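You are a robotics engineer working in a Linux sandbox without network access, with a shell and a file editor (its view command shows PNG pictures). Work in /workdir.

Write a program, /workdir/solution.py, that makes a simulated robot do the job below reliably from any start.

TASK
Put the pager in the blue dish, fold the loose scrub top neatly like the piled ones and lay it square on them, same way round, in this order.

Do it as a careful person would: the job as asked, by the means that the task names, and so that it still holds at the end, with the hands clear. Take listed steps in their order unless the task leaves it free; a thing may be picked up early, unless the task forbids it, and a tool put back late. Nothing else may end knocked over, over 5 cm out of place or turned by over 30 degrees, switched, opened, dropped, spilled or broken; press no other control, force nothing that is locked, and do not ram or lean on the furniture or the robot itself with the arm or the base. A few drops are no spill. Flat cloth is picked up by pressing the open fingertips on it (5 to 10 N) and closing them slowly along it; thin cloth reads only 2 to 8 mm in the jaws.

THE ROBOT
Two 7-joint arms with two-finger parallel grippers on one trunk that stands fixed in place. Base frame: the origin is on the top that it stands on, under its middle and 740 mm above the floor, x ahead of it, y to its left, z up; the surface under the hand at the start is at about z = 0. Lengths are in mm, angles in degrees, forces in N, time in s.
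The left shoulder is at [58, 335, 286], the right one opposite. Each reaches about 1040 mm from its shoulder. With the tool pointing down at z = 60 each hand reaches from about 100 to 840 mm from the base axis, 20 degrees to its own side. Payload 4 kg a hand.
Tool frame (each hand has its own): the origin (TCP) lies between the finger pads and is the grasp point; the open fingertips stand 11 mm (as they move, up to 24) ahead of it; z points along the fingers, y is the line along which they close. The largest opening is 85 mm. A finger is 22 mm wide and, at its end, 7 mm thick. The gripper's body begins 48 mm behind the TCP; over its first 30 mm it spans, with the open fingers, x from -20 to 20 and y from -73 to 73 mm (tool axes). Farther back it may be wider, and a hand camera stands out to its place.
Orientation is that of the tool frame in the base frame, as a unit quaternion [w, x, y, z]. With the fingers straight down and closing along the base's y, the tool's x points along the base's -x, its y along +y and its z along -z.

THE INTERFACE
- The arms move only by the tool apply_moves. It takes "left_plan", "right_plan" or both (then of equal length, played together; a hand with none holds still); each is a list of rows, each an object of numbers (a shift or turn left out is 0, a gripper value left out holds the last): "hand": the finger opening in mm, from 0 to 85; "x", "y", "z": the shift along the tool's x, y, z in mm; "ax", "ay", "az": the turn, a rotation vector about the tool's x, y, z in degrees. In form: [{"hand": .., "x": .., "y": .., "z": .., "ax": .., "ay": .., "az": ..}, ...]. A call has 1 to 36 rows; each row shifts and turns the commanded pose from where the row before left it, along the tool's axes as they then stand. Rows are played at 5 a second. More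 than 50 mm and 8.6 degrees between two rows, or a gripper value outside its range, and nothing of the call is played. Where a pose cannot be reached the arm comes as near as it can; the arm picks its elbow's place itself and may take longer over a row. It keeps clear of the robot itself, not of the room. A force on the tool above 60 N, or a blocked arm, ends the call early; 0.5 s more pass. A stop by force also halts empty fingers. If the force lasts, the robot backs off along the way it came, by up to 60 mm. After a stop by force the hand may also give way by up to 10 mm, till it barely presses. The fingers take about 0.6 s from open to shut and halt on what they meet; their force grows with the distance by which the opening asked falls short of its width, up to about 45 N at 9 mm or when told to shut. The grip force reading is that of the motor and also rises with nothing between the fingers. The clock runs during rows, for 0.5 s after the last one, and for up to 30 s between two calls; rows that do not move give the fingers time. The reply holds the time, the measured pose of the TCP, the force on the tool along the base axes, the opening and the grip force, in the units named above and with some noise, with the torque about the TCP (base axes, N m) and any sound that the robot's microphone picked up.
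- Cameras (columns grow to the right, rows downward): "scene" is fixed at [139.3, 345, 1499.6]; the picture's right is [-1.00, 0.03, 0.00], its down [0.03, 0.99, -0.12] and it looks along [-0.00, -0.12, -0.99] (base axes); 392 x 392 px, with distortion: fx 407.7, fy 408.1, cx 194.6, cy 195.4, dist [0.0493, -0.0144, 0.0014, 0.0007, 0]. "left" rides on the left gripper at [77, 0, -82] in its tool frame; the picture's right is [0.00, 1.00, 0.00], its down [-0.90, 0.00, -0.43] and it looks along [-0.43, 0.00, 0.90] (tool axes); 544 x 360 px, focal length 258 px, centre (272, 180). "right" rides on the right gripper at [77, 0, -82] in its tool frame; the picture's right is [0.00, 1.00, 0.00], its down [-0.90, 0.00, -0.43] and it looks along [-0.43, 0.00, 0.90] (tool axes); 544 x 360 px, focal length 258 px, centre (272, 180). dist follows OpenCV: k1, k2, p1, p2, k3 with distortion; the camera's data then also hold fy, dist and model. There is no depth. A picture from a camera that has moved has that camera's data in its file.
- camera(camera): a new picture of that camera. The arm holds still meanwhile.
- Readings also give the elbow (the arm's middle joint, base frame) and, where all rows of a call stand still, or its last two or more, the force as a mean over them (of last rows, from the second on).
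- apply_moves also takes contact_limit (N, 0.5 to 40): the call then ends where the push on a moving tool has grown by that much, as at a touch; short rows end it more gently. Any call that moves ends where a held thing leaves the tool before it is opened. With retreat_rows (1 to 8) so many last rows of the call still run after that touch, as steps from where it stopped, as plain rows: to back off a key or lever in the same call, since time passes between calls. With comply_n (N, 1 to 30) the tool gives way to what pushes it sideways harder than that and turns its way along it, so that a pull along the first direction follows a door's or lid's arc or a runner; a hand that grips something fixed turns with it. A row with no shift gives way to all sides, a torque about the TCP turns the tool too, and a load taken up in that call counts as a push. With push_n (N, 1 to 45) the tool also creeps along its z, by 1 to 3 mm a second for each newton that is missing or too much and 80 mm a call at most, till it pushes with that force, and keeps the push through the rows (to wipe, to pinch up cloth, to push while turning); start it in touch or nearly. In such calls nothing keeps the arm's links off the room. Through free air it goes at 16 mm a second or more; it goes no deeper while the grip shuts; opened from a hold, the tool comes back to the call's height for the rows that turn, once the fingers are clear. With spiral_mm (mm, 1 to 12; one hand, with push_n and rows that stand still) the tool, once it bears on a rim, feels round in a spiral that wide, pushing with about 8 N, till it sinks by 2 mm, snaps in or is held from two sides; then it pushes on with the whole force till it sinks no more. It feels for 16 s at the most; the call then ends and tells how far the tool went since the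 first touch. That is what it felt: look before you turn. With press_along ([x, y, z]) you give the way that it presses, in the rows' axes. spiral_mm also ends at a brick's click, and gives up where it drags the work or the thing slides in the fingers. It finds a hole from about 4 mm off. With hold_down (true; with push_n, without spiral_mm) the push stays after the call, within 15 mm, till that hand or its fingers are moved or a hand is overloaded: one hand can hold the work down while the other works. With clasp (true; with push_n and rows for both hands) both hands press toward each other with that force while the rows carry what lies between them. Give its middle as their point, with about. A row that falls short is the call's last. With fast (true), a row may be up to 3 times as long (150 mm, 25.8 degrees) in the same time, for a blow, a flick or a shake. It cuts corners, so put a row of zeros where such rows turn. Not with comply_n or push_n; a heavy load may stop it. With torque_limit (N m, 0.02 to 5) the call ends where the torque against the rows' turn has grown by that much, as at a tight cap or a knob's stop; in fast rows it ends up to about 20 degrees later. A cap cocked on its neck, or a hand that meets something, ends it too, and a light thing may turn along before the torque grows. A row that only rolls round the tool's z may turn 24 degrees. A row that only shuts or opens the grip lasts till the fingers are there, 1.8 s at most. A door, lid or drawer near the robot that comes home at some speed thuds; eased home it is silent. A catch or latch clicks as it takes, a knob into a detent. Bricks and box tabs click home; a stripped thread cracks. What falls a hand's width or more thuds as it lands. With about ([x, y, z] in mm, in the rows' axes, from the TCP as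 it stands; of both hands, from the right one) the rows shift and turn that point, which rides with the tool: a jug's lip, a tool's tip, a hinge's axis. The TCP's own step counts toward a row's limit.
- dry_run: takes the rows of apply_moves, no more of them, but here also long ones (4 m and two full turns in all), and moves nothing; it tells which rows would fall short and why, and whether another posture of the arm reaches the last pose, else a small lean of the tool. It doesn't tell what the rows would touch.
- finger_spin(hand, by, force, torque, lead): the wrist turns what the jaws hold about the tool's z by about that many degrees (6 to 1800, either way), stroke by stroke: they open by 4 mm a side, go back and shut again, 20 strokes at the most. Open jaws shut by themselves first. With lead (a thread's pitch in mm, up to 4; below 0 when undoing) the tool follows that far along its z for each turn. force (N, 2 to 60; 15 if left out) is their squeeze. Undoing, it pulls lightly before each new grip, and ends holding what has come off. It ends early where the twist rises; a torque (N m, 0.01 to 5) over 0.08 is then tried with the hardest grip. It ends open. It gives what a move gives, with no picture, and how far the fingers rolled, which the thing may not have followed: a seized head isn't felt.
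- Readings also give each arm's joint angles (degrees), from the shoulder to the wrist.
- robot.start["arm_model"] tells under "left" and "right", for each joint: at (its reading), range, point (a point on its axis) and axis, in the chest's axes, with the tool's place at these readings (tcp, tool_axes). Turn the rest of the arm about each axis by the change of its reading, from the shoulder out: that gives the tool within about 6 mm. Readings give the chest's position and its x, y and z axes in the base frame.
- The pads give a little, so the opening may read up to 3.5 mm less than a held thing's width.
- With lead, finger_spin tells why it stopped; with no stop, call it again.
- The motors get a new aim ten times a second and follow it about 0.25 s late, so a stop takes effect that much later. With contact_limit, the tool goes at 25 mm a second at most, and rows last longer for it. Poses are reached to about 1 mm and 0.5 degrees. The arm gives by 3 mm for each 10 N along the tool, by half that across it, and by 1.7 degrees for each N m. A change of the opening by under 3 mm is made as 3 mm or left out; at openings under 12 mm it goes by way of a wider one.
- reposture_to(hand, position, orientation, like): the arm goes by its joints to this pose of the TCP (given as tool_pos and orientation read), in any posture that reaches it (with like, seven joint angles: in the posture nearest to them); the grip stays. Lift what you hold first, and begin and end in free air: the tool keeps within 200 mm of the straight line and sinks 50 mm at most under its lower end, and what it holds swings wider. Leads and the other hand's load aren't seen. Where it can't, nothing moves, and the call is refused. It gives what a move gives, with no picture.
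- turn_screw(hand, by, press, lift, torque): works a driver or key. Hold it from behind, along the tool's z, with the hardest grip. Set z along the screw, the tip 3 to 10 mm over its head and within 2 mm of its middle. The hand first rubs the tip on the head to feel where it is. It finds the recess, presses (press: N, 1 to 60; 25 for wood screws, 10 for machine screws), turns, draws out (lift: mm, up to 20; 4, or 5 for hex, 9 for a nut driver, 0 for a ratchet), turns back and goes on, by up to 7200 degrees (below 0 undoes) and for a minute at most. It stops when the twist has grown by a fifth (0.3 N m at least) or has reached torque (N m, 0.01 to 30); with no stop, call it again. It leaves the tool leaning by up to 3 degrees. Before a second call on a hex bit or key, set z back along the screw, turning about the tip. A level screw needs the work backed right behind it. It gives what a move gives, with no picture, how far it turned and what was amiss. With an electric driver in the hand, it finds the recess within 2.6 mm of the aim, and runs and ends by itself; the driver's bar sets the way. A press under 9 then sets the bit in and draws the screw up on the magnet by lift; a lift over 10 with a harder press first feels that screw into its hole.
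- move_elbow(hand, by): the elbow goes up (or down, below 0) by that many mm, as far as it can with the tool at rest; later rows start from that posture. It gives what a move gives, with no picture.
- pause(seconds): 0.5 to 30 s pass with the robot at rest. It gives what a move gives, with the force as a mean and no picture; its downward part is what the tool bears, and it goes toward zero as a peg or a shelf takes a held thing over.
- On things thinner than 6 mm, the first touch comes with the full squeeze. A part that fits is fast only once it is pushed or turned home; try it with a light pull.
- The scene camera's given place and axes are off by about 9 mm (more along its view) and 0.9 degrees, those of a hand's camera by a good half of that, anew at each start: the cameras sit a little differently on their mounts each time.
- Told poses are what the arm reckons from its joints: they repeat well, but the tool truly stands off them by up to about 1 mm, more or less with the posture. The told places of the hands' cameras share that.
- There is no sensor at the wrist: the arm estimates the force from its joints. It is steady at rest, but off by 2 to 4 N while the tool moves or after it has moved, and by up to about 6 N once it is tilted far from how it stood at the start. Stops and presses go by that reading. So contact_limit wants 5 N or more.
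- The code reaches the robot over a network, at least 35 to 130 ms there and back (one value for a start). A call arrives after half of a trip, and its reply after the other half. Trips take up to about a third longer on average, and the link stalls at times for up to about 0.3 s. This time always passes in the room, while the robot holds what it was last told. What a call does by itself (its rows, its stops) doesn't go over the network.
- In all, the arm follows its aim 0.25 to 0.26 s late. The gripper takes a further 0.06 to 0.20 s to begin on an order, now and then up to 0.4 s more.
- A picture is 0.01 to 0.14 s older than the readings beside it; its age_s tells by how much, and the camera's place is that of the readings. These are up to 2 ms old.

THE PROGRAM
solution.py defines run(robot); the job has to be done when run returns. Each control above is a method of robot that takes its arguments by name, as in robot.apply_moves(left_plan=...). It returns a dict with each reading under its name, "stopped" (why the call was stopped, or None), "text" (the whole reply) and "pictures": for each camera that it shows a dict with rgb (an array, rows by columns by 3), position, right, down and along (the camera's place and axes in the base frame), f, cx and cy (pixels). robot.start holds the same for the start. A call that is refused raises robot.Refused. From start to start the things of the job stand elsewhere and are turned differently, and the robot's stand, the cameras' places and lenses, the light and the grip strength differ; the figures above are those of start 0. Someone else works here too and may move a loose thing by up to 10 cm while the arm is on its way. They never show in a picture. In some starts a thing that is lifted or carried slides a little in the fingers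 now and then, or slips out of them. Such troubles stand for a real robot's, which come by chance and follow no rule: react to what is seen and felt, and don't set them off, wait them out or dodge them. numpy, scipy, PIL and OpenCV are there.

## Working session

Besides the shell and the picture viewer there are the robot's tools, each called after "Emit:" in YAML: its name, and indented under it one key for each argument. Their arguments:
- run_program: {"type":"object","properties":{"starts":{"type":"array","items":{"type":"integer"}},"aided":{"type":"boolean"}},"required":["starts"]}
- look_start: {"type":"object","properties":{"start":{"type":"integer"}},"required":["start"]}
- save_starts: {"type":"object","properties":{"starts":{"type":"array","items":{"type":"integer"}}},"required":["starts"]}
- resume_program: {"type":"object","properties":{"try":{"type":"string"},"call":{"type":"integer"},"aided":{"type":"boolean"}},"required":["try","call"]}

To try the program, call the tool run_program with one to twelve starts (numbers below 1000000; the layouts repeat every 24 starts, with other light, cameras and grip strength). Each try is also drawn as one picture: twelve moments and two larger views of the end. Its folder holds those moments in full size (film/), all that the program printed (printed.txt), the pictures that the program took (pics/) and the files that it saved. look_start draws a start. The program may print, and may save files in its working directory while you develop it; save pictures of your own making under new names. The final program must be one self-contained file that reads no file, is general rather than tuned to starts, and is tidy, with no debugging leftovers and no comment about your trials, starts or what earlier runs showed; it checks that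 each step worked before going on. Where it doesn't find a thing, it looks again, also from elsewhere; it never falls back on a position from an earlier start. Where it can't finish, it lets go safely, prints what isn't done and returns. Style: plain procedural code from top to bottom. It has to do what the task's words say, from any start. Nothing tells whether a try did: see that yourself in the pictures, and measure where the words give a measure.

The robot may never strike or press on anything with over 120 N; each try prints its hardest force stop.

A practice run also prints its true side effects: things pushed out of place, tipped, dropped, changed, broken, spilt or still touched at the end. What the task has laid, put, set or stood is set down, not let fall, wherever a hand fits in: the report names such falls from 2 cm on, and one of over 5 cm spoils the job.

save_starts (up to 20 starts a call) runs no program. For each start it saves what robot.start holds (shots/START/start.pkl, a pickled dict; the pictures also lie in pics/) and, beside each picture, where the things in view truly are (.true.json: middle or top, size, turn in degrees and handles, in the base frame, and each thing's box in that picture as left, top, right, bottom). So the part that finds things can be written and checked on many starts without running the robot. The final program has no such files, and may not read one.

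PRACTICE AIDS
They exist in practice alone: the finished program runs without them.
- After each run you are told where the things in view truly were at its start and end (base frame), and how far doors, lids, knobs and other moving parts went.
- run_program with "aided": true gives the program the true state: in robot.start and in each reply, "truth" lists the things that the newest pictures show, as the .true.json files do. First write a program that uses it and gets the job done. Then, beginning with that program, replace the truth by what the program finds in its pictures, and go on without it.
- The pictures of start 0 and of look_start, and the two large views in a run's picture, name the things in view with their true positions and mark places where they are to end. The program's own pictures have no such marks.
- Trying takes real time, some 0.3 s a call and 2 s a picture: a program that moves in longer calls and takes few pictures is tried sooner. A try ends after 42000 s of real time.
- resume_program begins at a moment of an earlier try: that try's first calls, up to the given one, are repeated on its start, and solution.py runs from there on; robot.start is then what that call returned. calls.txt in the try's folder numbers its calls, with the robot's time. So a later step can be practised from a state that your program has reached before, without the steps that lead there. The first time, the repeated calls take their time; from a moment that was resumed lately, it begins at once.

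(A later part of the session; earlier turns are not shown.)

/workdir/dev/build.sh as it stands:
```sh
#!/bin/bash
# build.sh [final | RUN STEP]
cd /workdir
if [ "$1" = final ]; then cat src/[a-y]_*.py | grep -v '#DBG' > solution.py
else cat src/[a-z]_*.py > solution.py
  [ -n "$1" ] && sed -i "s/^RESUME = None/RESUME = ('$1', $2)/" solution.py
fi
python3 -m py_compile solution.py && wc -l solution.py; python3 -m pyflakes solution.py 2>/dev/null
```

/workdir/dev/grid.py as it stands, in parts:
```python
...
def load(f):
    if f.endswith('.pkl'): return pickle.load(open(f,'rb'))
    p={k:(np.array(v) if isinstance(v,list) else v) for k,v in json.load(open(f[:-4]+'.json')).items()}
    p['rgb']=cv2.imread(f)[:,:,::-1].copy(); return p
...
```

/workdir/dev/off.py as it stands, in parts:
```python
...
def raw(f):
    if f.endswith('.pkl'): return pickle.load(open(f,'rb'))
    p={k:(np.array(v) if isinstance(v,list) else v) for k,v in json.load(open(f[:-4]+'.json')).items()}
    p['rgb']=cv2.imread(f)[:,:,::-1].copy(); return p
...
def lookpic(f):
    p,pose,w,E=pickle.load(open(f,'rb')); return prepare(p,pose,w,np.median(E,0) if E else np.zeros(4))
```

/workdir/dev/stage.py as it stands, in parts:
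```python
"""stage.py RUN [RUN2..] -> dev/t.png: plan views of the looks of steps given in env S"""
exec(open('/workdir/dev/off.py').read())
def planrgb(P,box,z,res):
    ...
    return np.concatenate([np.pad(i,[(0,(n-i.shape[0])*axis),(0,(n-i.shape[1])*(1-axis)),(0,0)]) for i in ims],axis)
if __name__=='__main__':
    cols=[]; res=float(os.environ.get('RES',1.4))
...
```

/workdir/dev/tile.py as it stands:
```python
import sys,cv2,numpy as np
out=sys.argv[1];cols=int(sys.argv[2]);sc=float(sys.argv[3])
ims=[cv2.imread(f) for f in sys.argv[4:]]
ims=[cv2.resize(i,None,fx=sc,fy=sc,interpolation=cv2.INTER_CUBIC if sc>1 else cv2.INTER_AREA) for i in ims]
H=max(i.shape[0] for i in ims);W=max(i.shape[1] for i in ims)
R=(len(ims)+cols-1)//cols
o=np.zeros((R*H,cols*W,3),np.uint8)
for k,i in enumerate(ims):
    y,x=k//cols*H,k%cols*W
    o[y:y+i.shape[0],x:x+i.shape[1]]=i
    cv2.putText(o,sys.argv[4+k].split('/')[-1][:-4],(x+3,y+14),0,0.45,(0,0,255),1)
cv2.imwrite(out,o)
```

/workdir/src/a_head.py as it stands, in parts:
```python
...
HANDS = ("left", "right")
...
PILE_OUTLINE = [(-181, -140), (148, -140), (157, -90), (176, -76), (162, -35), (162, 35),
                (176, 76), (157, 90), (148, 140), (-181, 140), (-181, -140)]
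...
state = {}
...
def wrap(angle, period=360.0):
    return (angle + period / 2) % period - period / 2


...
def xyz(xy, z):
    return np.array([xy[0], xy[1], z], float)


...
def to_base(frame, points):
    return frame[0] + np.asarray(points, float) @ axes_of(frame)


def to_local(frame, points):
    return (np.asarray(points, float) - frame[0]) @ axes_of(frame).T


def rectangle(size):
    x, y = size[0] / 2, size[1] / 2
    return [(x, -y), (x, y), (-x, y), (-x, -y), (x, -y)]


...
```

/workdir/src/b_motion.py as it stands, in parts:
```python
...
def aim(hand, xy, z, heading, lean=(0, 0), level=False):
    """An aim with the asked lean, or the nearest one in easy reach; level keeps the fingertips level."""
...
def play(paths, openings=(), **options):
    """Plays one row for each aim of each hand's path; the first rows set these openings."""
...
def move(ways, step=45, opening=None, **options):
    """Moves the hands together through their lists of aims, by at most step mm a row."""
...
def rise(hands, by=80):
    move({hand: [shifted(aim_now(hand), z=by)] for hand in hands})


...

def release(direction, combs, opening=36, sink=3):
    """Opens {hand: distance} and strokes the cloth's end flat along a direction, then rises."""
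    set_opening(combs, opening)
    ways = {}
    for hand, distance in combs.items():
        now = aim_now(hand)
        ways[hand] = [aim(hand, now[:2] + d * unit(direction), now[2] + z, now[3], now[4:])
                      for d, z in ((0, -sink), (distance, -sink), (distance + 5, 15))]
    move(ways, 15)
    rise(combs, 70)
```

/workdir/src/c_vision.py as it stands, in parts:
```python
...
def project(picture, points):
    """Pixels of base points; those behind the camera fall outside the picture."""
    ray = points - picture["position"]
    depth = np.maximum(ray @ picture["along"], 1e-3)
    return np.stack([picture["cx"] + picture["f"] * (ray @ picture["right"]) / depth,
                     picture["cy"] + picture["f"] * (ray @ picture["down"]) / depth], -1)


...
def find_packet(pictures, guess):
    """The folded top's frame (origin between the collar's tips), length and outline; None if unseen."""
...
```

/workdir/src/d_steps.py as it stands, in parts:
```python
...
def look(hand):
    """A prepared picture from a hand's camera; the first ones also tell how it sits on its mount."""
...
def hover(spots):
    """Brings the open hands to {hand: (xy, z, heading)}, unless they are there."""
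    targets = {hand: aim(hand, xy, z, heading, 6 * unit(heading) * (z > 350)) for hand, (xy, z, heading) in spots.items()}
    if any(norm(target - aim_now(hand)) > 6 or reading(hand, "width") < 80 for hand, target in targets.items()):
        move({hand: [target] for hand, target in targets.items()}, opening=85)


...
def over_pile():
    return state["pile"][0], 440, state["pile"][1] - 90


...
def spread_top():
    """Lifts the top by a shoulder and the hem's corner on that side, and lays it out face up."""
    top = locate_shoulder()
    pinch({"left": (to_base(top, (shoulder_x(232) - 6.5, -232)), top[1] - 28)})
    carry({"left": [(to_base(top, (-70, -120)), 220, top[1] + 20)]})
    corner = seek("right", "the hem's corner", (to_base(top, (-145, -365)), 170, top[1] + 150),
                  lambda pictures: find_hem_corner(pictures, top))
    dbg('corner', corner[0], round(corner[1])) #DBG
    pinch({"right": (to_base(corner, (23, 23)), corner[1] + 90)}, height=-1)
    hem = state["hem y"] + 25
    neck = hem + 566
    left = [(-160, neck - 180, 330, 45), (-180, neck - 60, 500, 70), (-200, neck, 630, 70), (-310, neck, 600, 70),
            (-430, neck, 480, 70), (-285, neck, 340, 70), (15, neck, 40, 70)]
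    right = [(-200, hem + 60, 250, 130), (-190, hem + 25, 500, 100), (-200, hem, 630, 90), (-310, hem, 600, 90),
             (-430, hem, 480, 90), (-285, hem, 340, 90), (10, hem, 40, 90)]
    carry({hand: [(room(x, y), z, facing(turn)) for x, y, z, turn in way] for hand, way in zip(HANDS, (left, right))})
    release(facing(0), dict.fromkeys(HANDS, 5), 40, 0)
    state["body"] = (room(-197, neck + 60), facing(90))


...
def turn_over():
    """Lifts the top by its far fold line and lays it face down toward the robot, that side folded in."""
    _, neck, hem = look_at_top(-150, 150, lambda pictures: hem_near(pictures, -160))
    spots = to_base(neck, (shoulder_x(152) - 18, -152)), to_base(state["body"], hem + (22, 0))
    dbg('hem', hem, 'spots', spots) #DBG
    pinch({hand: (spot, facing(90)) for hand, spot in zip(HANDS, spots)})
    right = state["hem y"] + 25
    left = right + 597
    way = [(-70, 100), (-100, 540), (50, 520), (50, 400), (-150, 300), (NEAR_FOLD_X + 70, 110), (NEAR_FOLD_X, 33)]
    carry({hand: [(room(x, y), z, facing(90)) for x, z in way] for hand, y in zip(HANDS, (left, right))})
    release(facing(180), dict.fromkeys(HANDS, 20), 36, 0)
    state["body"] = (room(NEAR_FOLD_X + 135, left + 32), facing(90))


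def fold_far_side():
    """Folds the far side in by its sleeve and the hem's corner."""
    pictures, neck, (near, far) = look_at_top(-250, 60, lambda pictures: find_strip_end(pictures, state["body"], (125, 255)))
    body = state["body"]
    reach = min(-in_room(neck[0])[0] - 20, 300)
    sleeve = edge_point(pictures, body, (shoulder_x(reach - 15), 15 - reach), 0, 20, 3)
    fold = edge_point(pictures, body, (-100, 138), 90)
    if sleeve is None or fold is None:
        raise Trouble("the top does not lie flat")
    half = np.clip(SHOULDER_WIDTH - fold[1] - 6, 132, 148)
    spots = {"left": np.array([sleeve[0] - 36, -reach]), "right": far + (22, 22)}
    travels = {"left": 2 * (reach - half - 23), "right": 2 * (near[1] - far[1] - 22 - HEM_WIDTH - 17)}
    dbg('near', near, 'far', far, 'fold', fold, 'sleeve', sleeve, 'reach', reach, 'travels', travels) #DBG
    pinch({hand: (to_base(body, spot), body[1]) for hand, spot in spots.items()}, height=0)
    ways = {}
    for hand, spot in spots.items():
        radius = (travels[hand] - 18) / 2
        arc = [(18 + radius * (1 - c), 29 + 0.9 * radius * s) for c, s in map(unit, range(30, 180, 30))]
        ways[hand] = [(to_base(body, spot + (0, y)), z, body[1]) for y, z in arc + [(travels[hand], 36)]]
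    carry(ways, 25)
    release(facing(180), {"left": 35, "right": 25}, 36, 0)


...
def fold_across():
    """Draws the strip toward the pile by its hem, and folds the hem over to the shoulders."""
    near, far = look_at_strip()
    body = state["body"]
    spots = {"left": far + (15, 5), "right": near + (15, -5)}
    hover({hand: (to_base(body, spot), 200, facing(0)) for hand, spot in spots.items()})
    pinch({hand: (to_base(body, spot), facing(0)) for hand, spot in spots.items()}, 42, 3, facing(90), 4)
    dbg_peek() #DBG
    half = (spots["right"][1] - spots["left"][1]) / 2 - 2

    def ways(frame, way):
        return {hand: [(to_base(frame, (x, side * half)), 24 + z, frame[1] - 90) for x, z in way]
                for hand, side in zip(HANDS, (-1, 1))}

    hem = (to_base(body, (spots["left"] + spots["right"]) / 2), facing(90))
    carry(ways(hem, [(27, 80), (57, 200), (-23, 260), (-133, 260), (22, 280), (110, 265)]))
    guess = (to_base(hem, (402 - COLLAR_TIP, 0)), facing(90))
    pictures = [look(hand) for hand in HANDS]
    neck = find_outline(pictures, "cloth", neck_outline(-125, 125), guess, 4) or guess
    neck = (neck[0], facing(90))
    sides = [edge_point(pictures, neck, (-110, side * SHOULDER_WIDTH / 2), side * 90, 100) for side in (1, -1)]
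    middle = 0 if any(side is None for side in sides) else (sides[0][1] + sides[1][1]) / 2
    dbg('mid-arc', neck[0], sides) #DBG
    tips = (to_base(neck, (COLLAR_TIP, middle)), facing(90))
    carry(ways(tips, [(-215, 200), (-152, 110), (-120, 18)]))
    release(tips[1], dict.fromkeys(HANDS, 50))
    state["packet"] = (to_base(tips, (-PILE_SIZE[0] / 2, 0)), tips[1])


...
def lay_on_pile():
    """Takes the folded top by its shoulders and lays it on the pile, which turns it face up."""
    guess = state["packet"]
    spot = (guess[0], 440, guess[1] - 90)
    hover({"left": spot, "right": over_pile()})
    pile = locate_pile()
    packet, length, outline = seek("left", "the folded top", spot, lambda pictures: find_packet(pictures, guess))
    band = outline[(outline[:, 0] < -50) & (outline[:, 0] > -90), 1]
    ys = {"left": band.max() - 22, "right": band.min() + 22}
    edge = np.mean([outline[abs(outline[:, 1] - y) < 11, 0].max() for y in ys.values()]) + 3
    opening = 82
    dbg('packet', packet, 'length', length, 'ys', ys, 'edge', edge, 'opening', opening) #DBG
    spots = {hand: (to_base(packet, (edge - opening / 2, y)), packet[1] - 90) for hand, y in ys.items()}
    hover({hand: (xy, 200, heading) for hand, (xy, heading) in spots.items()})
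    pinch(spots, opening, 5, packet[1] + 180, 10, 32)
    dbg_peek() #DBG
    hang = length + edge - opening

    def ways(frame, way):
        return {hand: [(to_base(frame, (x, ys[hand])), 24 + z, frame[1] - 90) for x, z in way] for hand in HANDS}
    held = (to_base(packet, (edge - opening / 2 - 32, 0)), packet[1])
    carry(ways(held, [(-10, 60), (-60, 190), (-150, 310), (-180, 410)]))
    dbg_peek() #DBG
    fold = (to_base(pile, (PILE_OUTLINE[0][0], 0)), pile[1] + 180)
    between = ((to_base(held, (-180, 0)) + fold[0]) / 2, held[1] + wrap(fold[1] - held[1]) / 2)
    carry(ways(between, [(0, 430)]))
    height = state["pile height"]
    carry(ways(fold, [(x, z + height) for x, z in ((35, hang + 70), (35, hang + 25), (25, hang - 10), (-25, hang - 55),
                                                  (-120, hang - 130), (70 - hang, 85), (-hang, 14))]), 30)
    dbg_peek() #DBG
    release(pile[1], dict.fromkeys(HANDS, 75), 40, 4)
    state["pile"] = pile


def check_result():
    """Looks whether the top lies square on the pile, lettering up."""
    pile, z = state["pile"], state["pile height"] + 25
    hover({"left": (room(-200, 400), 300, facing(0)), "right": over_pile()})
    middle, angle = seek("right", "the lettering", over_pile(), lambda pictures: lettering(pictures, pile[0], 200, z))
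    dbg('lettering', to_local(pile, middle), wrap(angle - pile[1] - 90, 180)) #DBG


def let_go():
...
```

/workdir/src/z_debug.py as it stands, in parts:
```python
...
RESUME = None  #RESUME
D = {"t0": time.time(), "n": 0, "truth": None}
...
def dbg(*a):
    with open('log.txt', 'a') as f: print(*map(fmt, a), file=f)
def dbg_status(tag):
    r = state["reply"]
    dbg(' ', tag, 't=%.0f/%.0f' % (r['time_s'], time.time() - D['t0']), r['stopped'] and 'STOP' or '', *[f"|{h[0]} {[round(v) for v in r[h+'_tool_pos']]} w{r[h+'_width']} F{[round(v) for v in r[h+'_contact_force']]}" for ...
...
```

View /workdir/dev/t1.png

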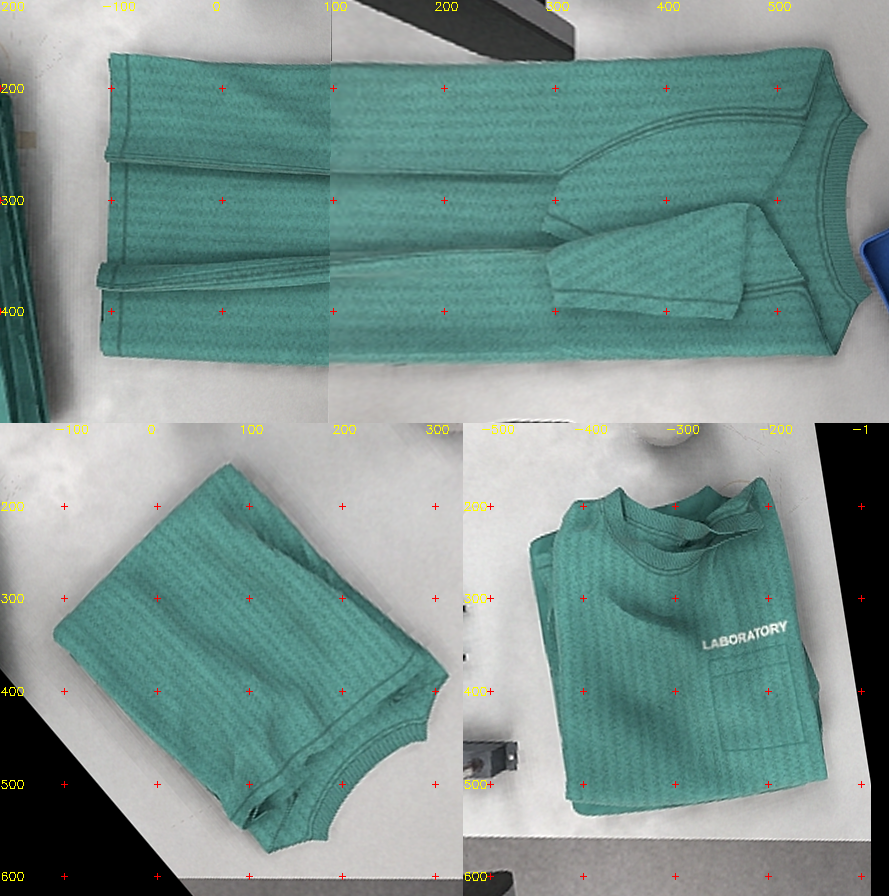

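View /workdir/dev/t2.png

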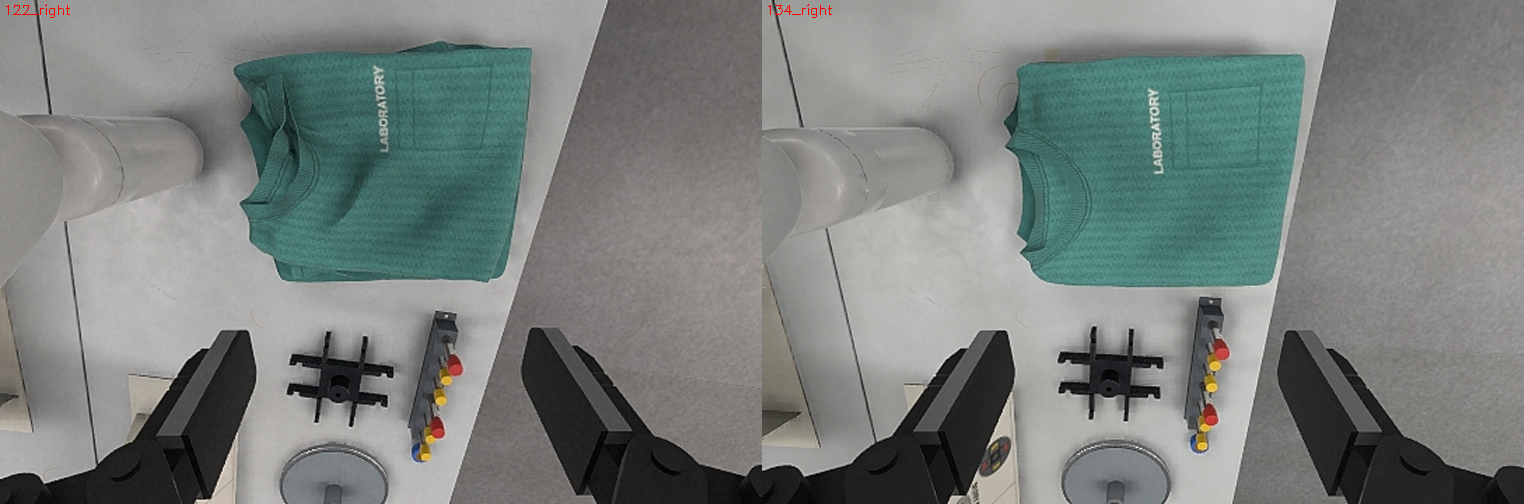

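```bash
cd /workdir
python3 - <<'E'
import cv2,numpy as np
a=cv2.imread('runs/023_start28/pics/122_right.png')[30:210,155:300]
b=cv2.imread('runs/023_start28/peek25_8_l.png')[0:330,130:460]
c=cv2.imread('runs/023_start28/film/11_218s.png')
print(c.shape)
a=cv2.resize(a,None,fx=4.5,fy=4.5,interpolation=cv2.INTER_CUBIC); b=cv2.resize(b,(810,810),interpolation=cv2.INTER_CUBIC)
cv2.imwrite('dev/t.png',np.hstack([a,b]))
E
```

```text
(400, 640, 3)
```

View /workdir/dev/t.png

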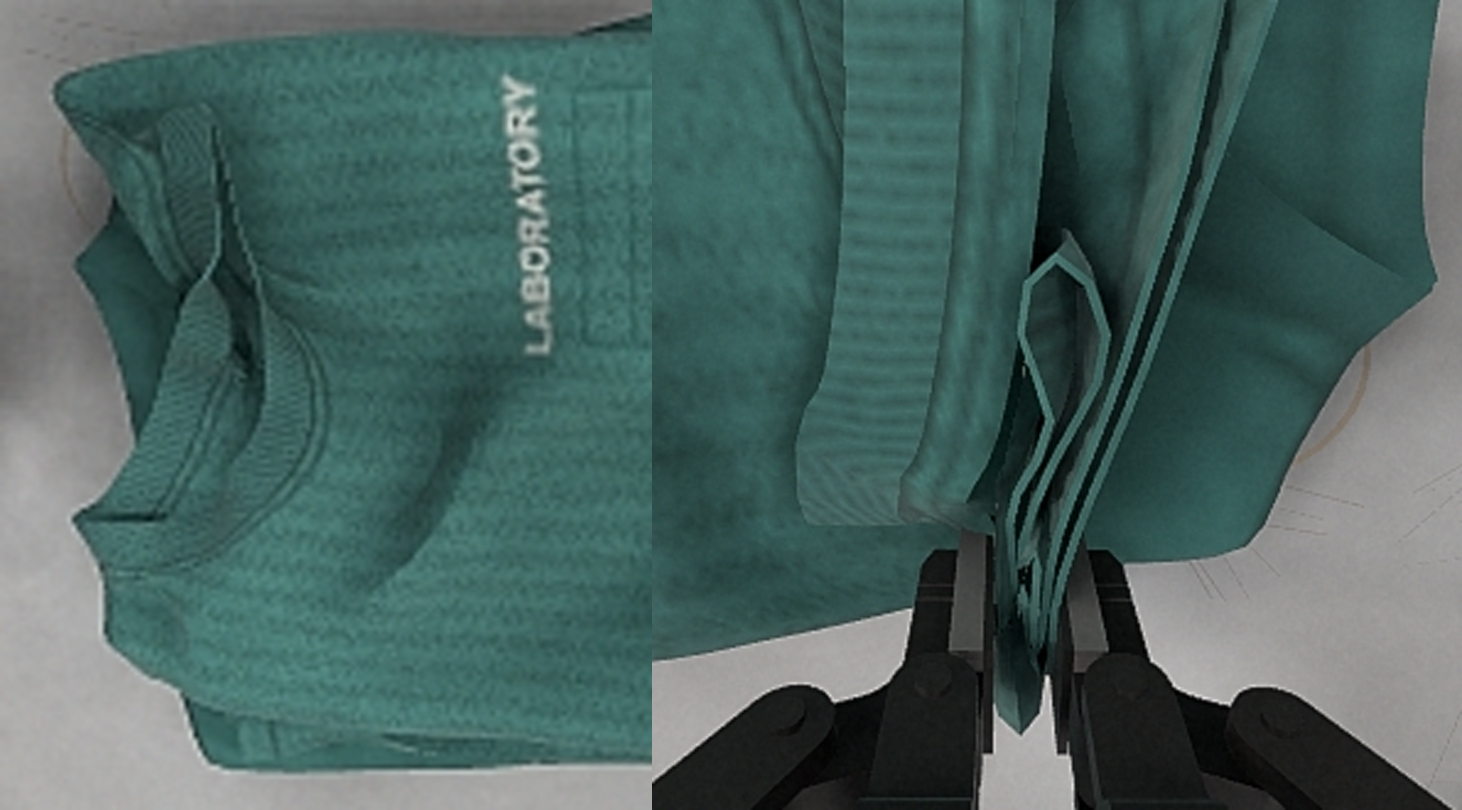

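```bash
cd /workdir && python3 - <<'E'
import re
p='src/b_motion.py'; s=open(p).read()
s=s.replace('''def release(direction, combs, opening=36, sink=3):
    """Opens {hand: distance} and strokes the cloth's end flat along a direction, then rises."""''','''def release(direction, combs, opening=36, sinks=(0, 0)):
    """Opens {hand: distance} and strokes the cloth's end flat along a direction, then rises."""''')
s=s.replace("for d, z in ((0, -sink), (distance, -sink), (distance + 5, 15))]","for d, z in ((0, -sinks[0]), (distance, -sinks[1]), (distance + 2, 15))]")
open(p,'w').write(s)
p='src/d_steps.py'; s=open(p).read()
s=s.replace("dict.fromkeys(HANDS, 5), 40, 0)","dict.fromkeys(HANDS, 5), 40)")
s=s.replace("dict.fromkeys(HANDS, 20), 36, 0)","dict.fromkeys(HANDS, 20))")
s=s.replace('{"left": 35, "right": 25}, 36, 0)','{"left": 35, "right": 25})')
s=s.replace("release(tips[1], dict.fromkeys(HANDS, 50))","release(tips[1], dict.fromkeys(HANDS, 50), 36, (3, 3))")
s=s.replace('band.max() - 22, "right": band.min() + 22','band.max() - 36, "right": band.min() + 36')
s=s.replace("    opening = 82\n","    opening = 76\n")
s=s.replace("(70 - hang, 85), (-hang, 14))]), 30)","(70 - hang, 90), (-hang, 25))]), 30)")
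s=s.replace("release(pile[1], dict.fromkeys(HANDS, 75), 40, 4)","release(pile[1], dict.fromkeys(HANDS, 70), 36, (2, 12))")
s=s.replace('''    dbg('lettering', to_local(pile, middle), wrap(angle - pile[1] - 90, 180)) #DBG
''','''    dbg('lettering', to_local(pile, middle), wrap(angle - pile[1] - 90, 180)) #DBG
    dbg_extra() #DBG
''')
open(p,'w').write(s)
p='src/z_debug.py'; s=open(p).read()
s+='''def dbg_extra():
    if not RESUME: return
    pile, h = state["pile"], state["pile height"]
    hd = pile[1] - 90
    for y in (-100, 0, 100):
        xy = to_base(pile, (-160, y))
        move({"right": [aim("right", xy, h + z, hd, level=True) for z in (120, 60)]}, opening=85)
        play({"right": [aim("right", xy, h + z, hd, level=True) for z in (52, 44, 36, 32, 32, 32, 32, 32)]}, push_n=12)
        dbg_status('press'); rise(["right"], 70)
    hover({"right": over_pile()}); look("right"); dbg('top', [t['top_z'] for t in D['truth'] or [] if t['name'] == 'teal scrub top'])
'''
open(p,'w').write(s)
E
dev/build.sh 023_start28 8; python3 dev/mock.py | tail -5
```

```text
1047 solution.py
      ! left [ 264. -223.  104.] strain 8 lean 33 rel 40
  carried t=151/4  |l [264, -223, 104] w4 F[0, 0, 0] |r [278, -433, 104] w4 F[0, 0, 0]
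== 9 checking that it lies square calls 95 t=155/4
lettering [-15.2 -74.1] 0.01357
The pager is in the dish and the folded top lies on the pile.
```

Emit:
resume_program:
  try: "023_start28"
  call: 77
  aided: true

```text
start 28: the program ran to its end; ended at 237 s after 31 calls; force stops 0; side effects: none; picture: runs/025_start28/film.png
truly, at the start (base frame, mm): pager middle [280.0, -105.0, 10.0], turned 110.0 degrees; dish top [384.0, 651.0, 4.0], turned 117.0 degrees; teal scrub top middle [327.0, 241.0, 7.0], its own corners (two of the hem, then the upper outer ends) [[579.0, 374.0, 2.0], [370.0, -76.0, 2.0], [387.0, -66.0, 5.0], [279.0, 303.0, 9.0]], the middle of its top edge [513.0, 298.0, 6.0], 49% lying open; blue dish middle [384.0, 651.0, 13.0], turned 117.0 degrees; folded teal scrub top middle [358.0, -318.0, 49.0], turned 99.0 degrees
truly, at the end (base frame, mm): pager middle [383.0, 648.0, 14.0], turned -63.0 degrees; dish top [384.0, 651.0, 4.0], turned 117.0 degrees; teal scrub top middle [362.0, -309.0, 71.0], its own corners (two of the hem, then the upper outer ends) [[238.0, -373.0, 69.0], [207.0, -269.0, 69.0], [338.0, -358.0, 79.0], [320.0, -409.0, 68.0]], the middle of its top edge [194.0, -330.0, 61.0], 28% lying open; folded teal scrub top middle [358.0, -318.0, 49.0], turned 99.0 degrees; folded teal scrub top middle [350.0, -317.0, 29.0], turned 100.0 degrees; folded teal scrub top middle [345.0, -327.0, 9.0], turned 97.0 degrees
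The pager is in the dish and the folded top lies on the pile.
```

```bash
cd /workdir; cat runs/025_start28/log.txt | cut -c1-200; ls runs/025_start28/pics | grep png | tail -3; python3 dev/tile.py dev/t2.png 2 1.4 $(ls runs/025_start28/pics/*png | tail -2)
```

```text
== 8 laying it on the pile calls 0 t=178/1378
   TRUE H- (489 161 9) H+ (418 243 7) T+ (454 96 5) T- (473 112 9) neck (488 228 2) top 45
pile [ 353.4 -310.9] 189.3
  packet L 366 W 270 271
packet ([500.2 238.6] 45.41) length 366.1 ys {left: 103.2, right: -102.6} edge -10.23 opening 76
  pinch t=194/1460  |l [375, 256, 33] w11.7 F[0, 2, 9] |r [519, 114, 34] w8.4 F[1, 0, 8]
   TRUE H- (479 154 20) H+ (398 231 32) T+ (456 98 5) T- (473 113 9) neck (453 195 13) top 44
  carried t=198/1542  |l [243, 126, 430] w10.3 F[-2, -1, -1] |r [391, -18, 428] w7.7 F[0, -1, 2]
   TRUE H- (344 19 413) H+ (267 98 426) T+ (361 19 321) T- (369 -13 343) neck (323 64 408) top 438
   TRUE H- (344 19 413) H+ (267 98 426) T+ (361 20 321) T- (369 -13 342) neck (323 64 408) top 438
  carried t=201/1586  |l [377, -21, 454] w9.9 F[-2, -4, -2] |r [472, -205, 454] w7.7 F[-1, 0, 1]
  carried t=207/1709  |l [239, -226, 110] w10.3 F[0, 1, 1] |r [272, -429, 108] w7.7 F[1, 0, 2]
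   TRUE H- (253 -371 89) H+ (240 -264 102) T+ (347 -356 80) T- (326 -409 68) neck (268 -323 90) top 118
== 9 checking that it lies square calls 18 t=212/1793
   TRUE H- (237 -373 70) H+ (207 -269 69) T+ (337 -358 80) T- (320 -409 68) neck (194 -330 61) top 109
lettering [  5.5 -81.1] -2.686
  press t=224/1838  |l [407, 266, 299] w85.1 F[-1, -2, -2] |r [495, -186, 80] w85.1 F[-1, -2, 3]
  press t=228/1887  |l [407, 266, 299] w85.1 F[-1, -2, -2] |r [512, -284, 74] w85.1 F[0, -2, 6]
  press t=233/1934  |l [407, 266, 299] w85.1 F[-1, -2, -2] |r [528, -384, 80] w85.1 F[-1, -1, 4]
   TRUE H- (238 -373 69) H+ (207 -269 69) T+ (338 -358 79) T- (320 -409 68) neck (194 -330 61) top 97
top (97)
117_right.png
123_right.png
136_right.png
```

View /workdir/dev/t2.png

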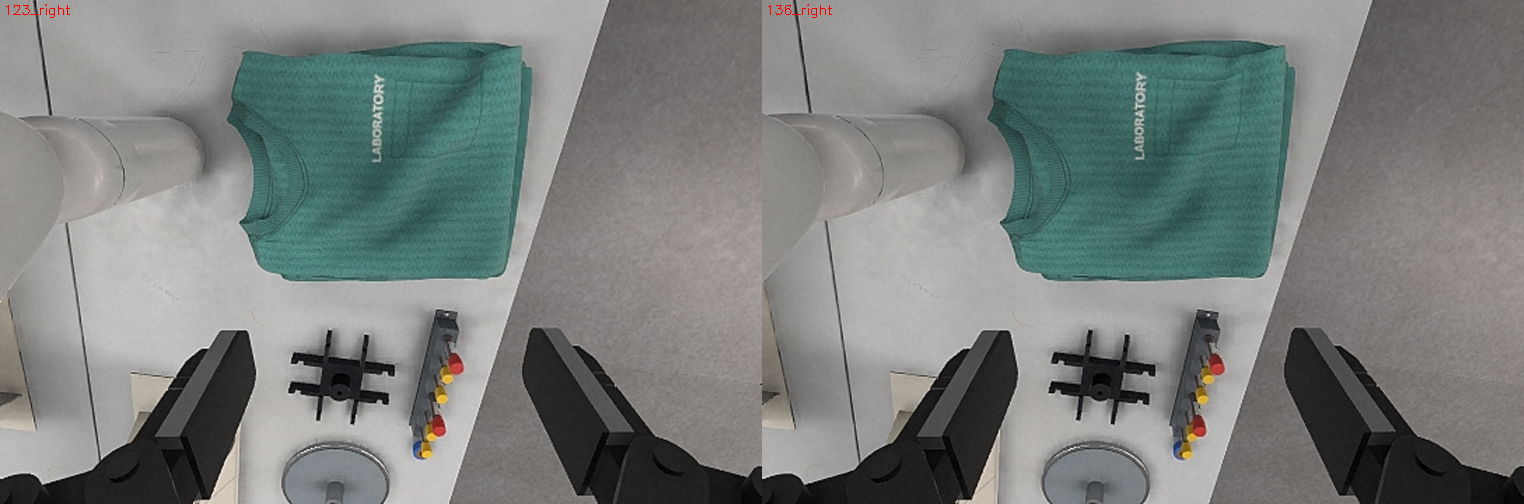

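```bash
cd /workdir
cat > dev/endview.py <<'E'
"""endview.py RUN.. -> dev/t.png: last look of each run in the pile's frame, with the pile's box"""
exec(open('/workdir/dev/off.py').read())
import re
ims=[]
for run in sys.argv[1:]:
    st=pickle.load(open(f'/workdir/runs/{run}/state9.pk','rb')); pile=st['pile']
    f=sorted(glob.glob(f'/workdir/runs/{run}/look*_9_*.pkl'))[int(os.environ.get('K',-1))]; p=lookpic(f)
    res=float(os.environ.get('RES',.8))
    X,Y=np.meshgrid(np.arange(230,-230,-res),np.arange(185,-185,-res),indexing='ij')
    cells=to_base(pile,np.stack([X,Y],-1)); z=st['pile height']+12
    px=project(p,np.concatenate([cells,np.full(X.shape+(1,),float(z))],-1)).astype('f4')
    im=cv2.remap(p['rgb'],px[...,0],px[...,1],cv2.INTER_CUBIC).astype('f4'); im=np.clip(im*140/np.median(p['rgb'][...,1][p['cloth']>.5]),0,255).astype('u1')[...,::-1].copy()
    pts=np.array([[(185-y)/res,(230-x)/res] for x,y in PILE_OUTLINE]).astype('i4'); cv2.polylines(im,[pts],False,(0,0,255),1)
    cv2.putText(im,run,(4,14),0,.5,(0,255,255),1); ims.append(im)
n=int(os.environ.get('C',3)); ims+=[ims[0]*0]*(-len(ims)%min(n,len(ims)))
cv2.imwrite('/workdir/dev/t.png',np.vstack([np.hstack(ims[i:i+n]) for i in range(0,len(ims),n)]))
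E
python3 dev/endview.py 023_start28 024_start25 025_start28; python3 dev/tile.py dev/t2.png 3 0.9 runs/025_start28/peek*_8_*.png
```

```text
(no output)
```

View /workdir/dev/t.png

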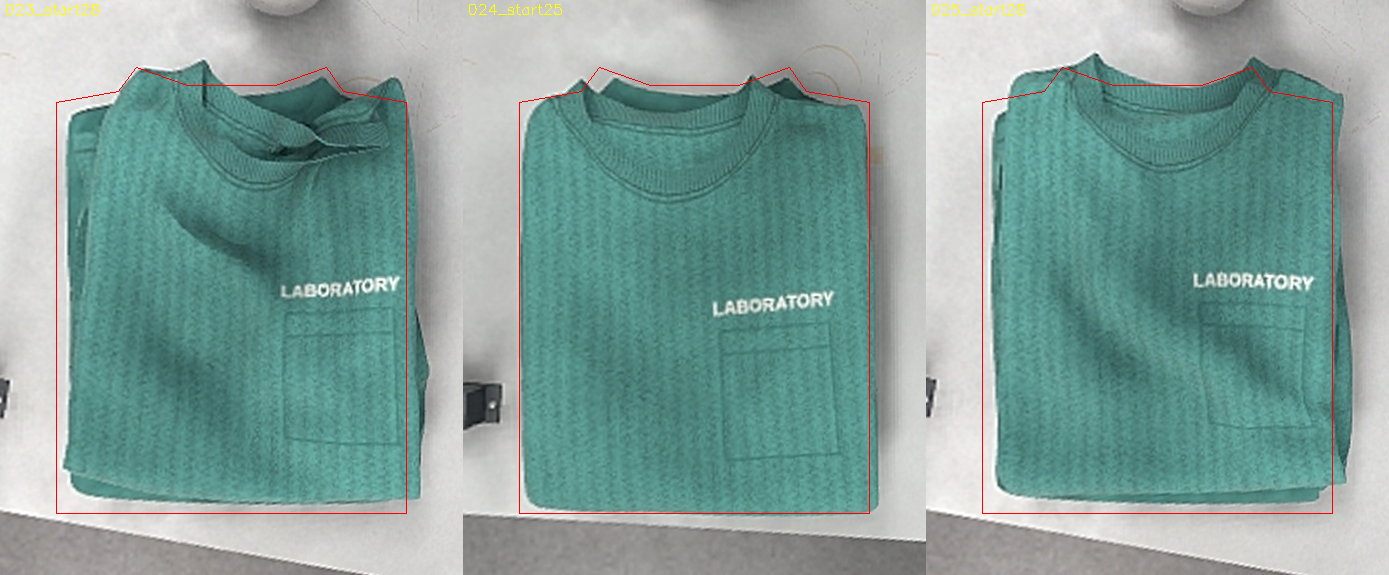

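View /workdir/dev/t2.png

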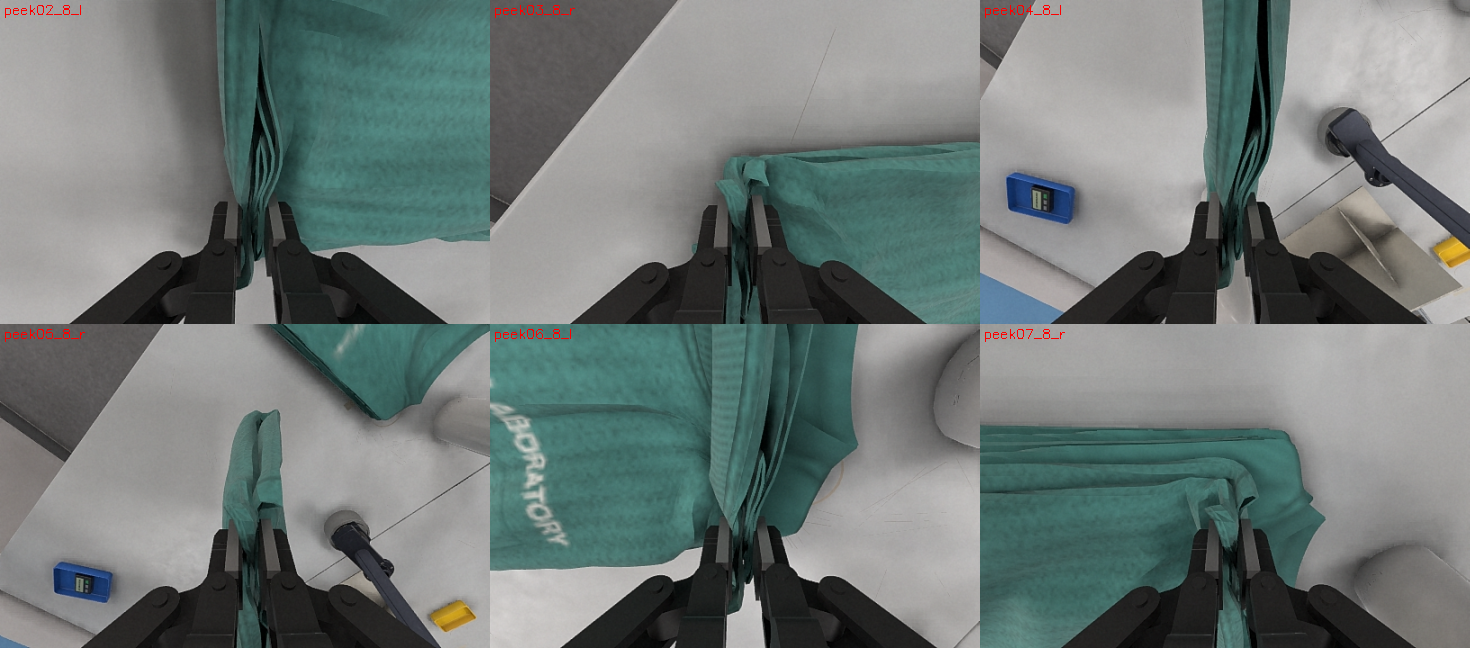

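```bash
cd /workdir && cat dev/off.py | head -40; python3 - <<'E'
exec(open('/workdir/dev/off.py').read())
import json
ims=[]
for run,tc,ta,fs in (('025_start28',(358,-318),189,('look00_8_r','look08_9_r')),('024_start25',(379,-333),183,('look00_8_r',))):
  st=pickle.load(open(f'/workdir/runs/{run}/state9.pk','rb')); pile=st['pile']
  for f in fs:
    p=lookpic(f'/workdir/runs/{run}/{f}.pkl'); print(p['position'].round(1),p['along'].round(3))
    im=cv2.resize(p['rgb'][...,::-1],None,fx=2,fy=2,interpolation=cv2.INTER_CUBIC)
    for fr,out,z,c in ((pile,PILE_OUTLINE,48,(0,0,255)),((np.array(tc,float),ta),rectangle((372,286)),49,(255,0,255))):
        px=project(p,np.array([xyz(q,z) for q in to_base(fr,out)]))
        cv2.polylines(im,[((px+.5)*2-.5).astype('i4')],False,c,1)
    ims.append(im[20:470,280:830])
cv2.imwrite('dev/t.png',np.hstack(ims))
E
```

```text
"""offline helpers: load saved pictures through the program's own vision"""
import sys,json,glob,pickle,numpy as np,cv2,os
np.set_printoptions(precision=1,suppress=True,linewidth=200)
for f in sorted(glob.glob('/workdir/src/[a-z]_*.py')): exec(compile(open(f).read(),f,'exec'))
TC=np.array([[0,1,0],[-.9026,0,-.4305],[-.4305,0,.9026]]).T
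def raw(f):
    if f.endswith('.pkl'): return pickle.load(open(f,'rb'))
    p={k:(np.array(v) if isinstance(v,list) else v) for k,v in json.load(open(f[:-4]+'.json')).items()}
    p['rgb']=cv2.imread(f)[:,:,::-1].copy(); return p
def cam_axes(p): return np.stack([p['right'],p['down'],p['along']],1)
def mount(start,hand):
    p=start['pictures'][hand]; q=start[hand+'_orientation']; R=Rotation.from_quat([*q[1:],q[0]]).as_matrix()
    return R.T@(p['position']-np.array(start[hand+'_tool_pos'])),R.T@cam_axes(p)
def tool_of(p,m=(np.array([77,0,-82.]),TC)):
    R=cam_axes(p)@np.linalg.inv(m[1]); return p['position']-R@m[0],R
SURVEYS=[192,29,30,32,34,36,38,46,75,39,40,43]
def survey_pics(s,fix=True):
    out=[]
    for n in ('004_left','005_right'):
        p=raw(f'/workdir/runs/021_start{s}/pics/{n}.png'); pose=tool_of(p); p0=raw(f'/workdir/runs/021_start{s}/pics/000{n[3:]}.png'); e=mount_error(p0,tool_of(p0),85.2); e2=mount_error(p,pose,85.2)
        q=prepare(p,pose,85.2,e if fix else np.zeros(4)); q['e']=e; q['e2']=e2; q['pose']=pose; out.append(q)
    return out
def truth(s):
    D={}
    for f in glob.glob(f'/workdir/shots/{s%24}/pics/*.true.json'):
        T=json.load(open(f)); T=T if isinstance(T,list) else T.get('things',T)
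        for t in T: D[t['name']+(str(int(t['centre'][2])) if t['name'].startswith('folded') else '')]=t
    return D
def dbg(*a): print(*map(fmt,a))
def lookpic(f):
    p,pose,w,E=pickle.load(open(f,'rb')); return prepare(p,pose,w,np.median(E,0) if E else np.zeros(4))
[ 338.1 -241.1  524.2] [ 0.1 -0.3 -0.9]
[ 339.6 -243.1  524.7] [ 0.1 -0.3 -0.9]
[ 372.9 -259.2  525.2] [ 0.  -0.3 -0.9]
```

View /workdir/dev/t.png

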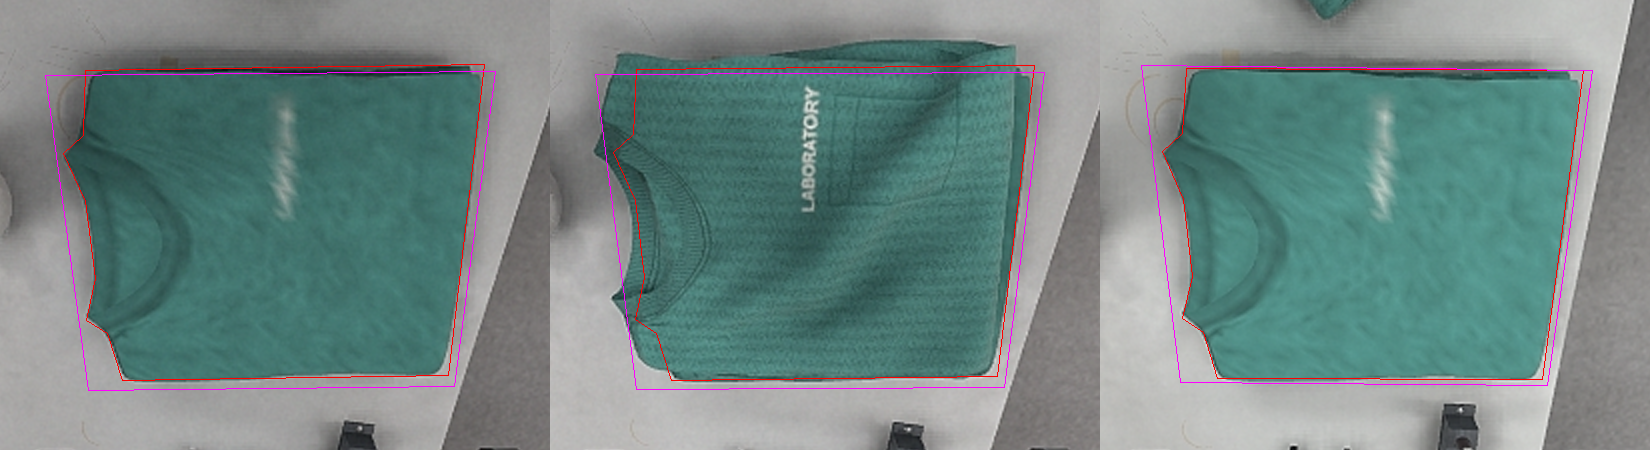

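```bash
cd /workdir && cat > dev/packview.py <<'E'
"""packview.py RUN:look.. -> dev/t.png: packet in its own frame with a ruler"""
exec(open('/workdir/dev/off.py').read())
def view(p,frame,xr,yr,z,res,ruler=True):
    X,Y=np.meshgrid(np.arange(xr[0],xr[1],-res),np.arange(yr,-yr,-res),indexing='ij')
    cells=to_base(frame,np.stack([X,Y],-1))
    px=project(p,np.concatenate([cells,np.full(X.shape+(1,),float(z))],-1)).astype('f4')
    im=cv2.remap(p['rgb'],px[...,0],px[...,1],cv2.INTER_CUBIC).astype('f4'); im=np.clip(im*140/np.median(p['rgb'][...,1][p['cloth']>.5]),0,255).astype('u1')[...,::-1].copy()
    for x in range(0,int(xr[1]),-20):
        r=int((xr[0]-x)/res)
        for y in (-100,100): c=int((yr-y)/res); cv2.line(im,(c-3-3*(x%100==0),r),(c+3+3*(x%100==0),r),(0,0,255),1)
    return im
if __name__=='__main__':
  ims=[]
  for a in sys.argv[1:]:
    run,l=a.split(':'); p=lookpic(glob.glob(f'/workdir/runs/{run}/look{l}*.pkl')[0])
    g=pickle.load(open(f'/workdir/runs/{run}/state{os.environ.get("ST",8)}.pk','rb'))['packet']
    fr,L,o=find_packet([p],g); im=view(p,fr,(25,-400),170,12,float(os.environ.get('RES',.65))); cv2.putText(im,a,(4,14),0,.5,(0,255,255),1); ims.append(im)
  cv2.imwrite('/workdir/dev/t.png',np.hstack(ims))
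E
python3 dev/packview.py 023_start28:20 024_start25:01; python3 - <<'E'
import json
T=json.load(open('/workdir/shots/0/pics/000_right.true.json')); T=T if isinstance(T,list) else T.get('things',T)
for t in T:
    if 'scrub' in t['name']: print(t)
E
```

```text
  packet L 366 W 270 272
  packet L 365 W 274 275
{'name': 'teal scrub top', 'centre': [327.0, 241.0, 7.0], 'corners': [[579.0, 374.0, 2.0], [238.0, 491.0, 24.0], [125.0, 44.0, 10.0], [368.0, -84.0, 3.0]], 'top_z': 48.0, 'own_corners': [[579.0, 374.0, 2.0], [370.0, -76.0, 2.0], [387.0, -66.0, 5.0], [279.0, 303.0, 9.0]], 'lies_open': 0.49, 'neck': [513.0, 298.0, 6.0], 'box': [195, 0, 544, 234]}
{'name': 'folded teal scrub top', 'centre': [349.0, -310.0, 49.0], 'size': [286.0, 372.0, 20.0], 'yaw': 95.0, 'tilt': 0, 'foot_top_z': [39.0, 59.0], 'box': [0, 0, 147, 228]}
{'name': 'folded teal scrub top', 'centre': [340.0, -312.0, 29.0], 'size': [286.0, 372.0, 20.0], 'yaw': 96.0, 'tilt': 0, 'foot_top_z': [16.0, 41.0], 'box': [81, 0, 158, 210]}
{'name': 'folded teal scrub top', 'centre': [334.0, -316.0, 9.0], 'size': [286.0, 372.0, 20.0], 'yaw': 93.0, 'tilt': 0, 'foot_top_z': [-4.0, 22.0], 'box': [95, 0, 143, 150]}
```

View /workdir/dev/t.png

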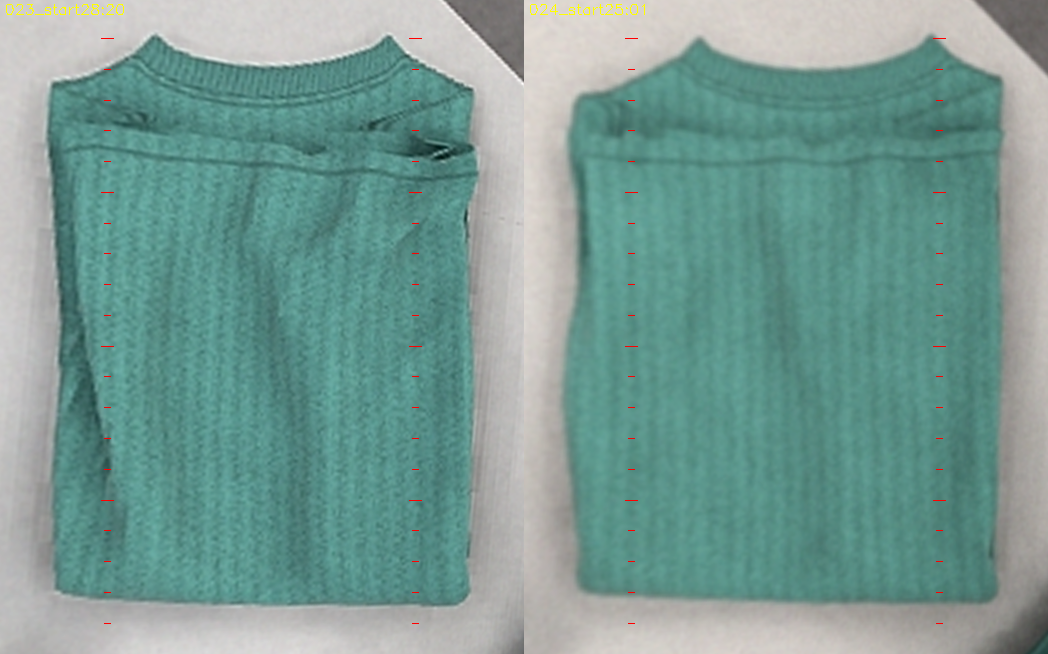

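```bash
cd /workdir
python3 - <<'E'
exec(open('/workdir/dev/off.py').read())
r='/workdir/runs/023_start28/'
ims=[raw(r+'look20_8_l.pkl')[0]['rgb'][...,::-1][:240,150:450], cv2.imread(r+'peek15_6_l.png'), cv2.imread(r+'peek16_6_r.png'), raw(r+'look17_6_l.pkl')[0]['rgb'][...,::-1], raw(r+'look18_6_r.pkl')[0]['rgb'][...,::-1], cv2.imread(r+'film/09_164s.png')]
ims=[cv2.resize(i,(544,360),interpolation=cv2.INTER_CUBIC) for i in ims]
cv2.imwrite('dev/t.png',np.vstack([np.hstack(ims[:3]),np.hstack(ims[3:])]))
E
```

```text
(no output)
```

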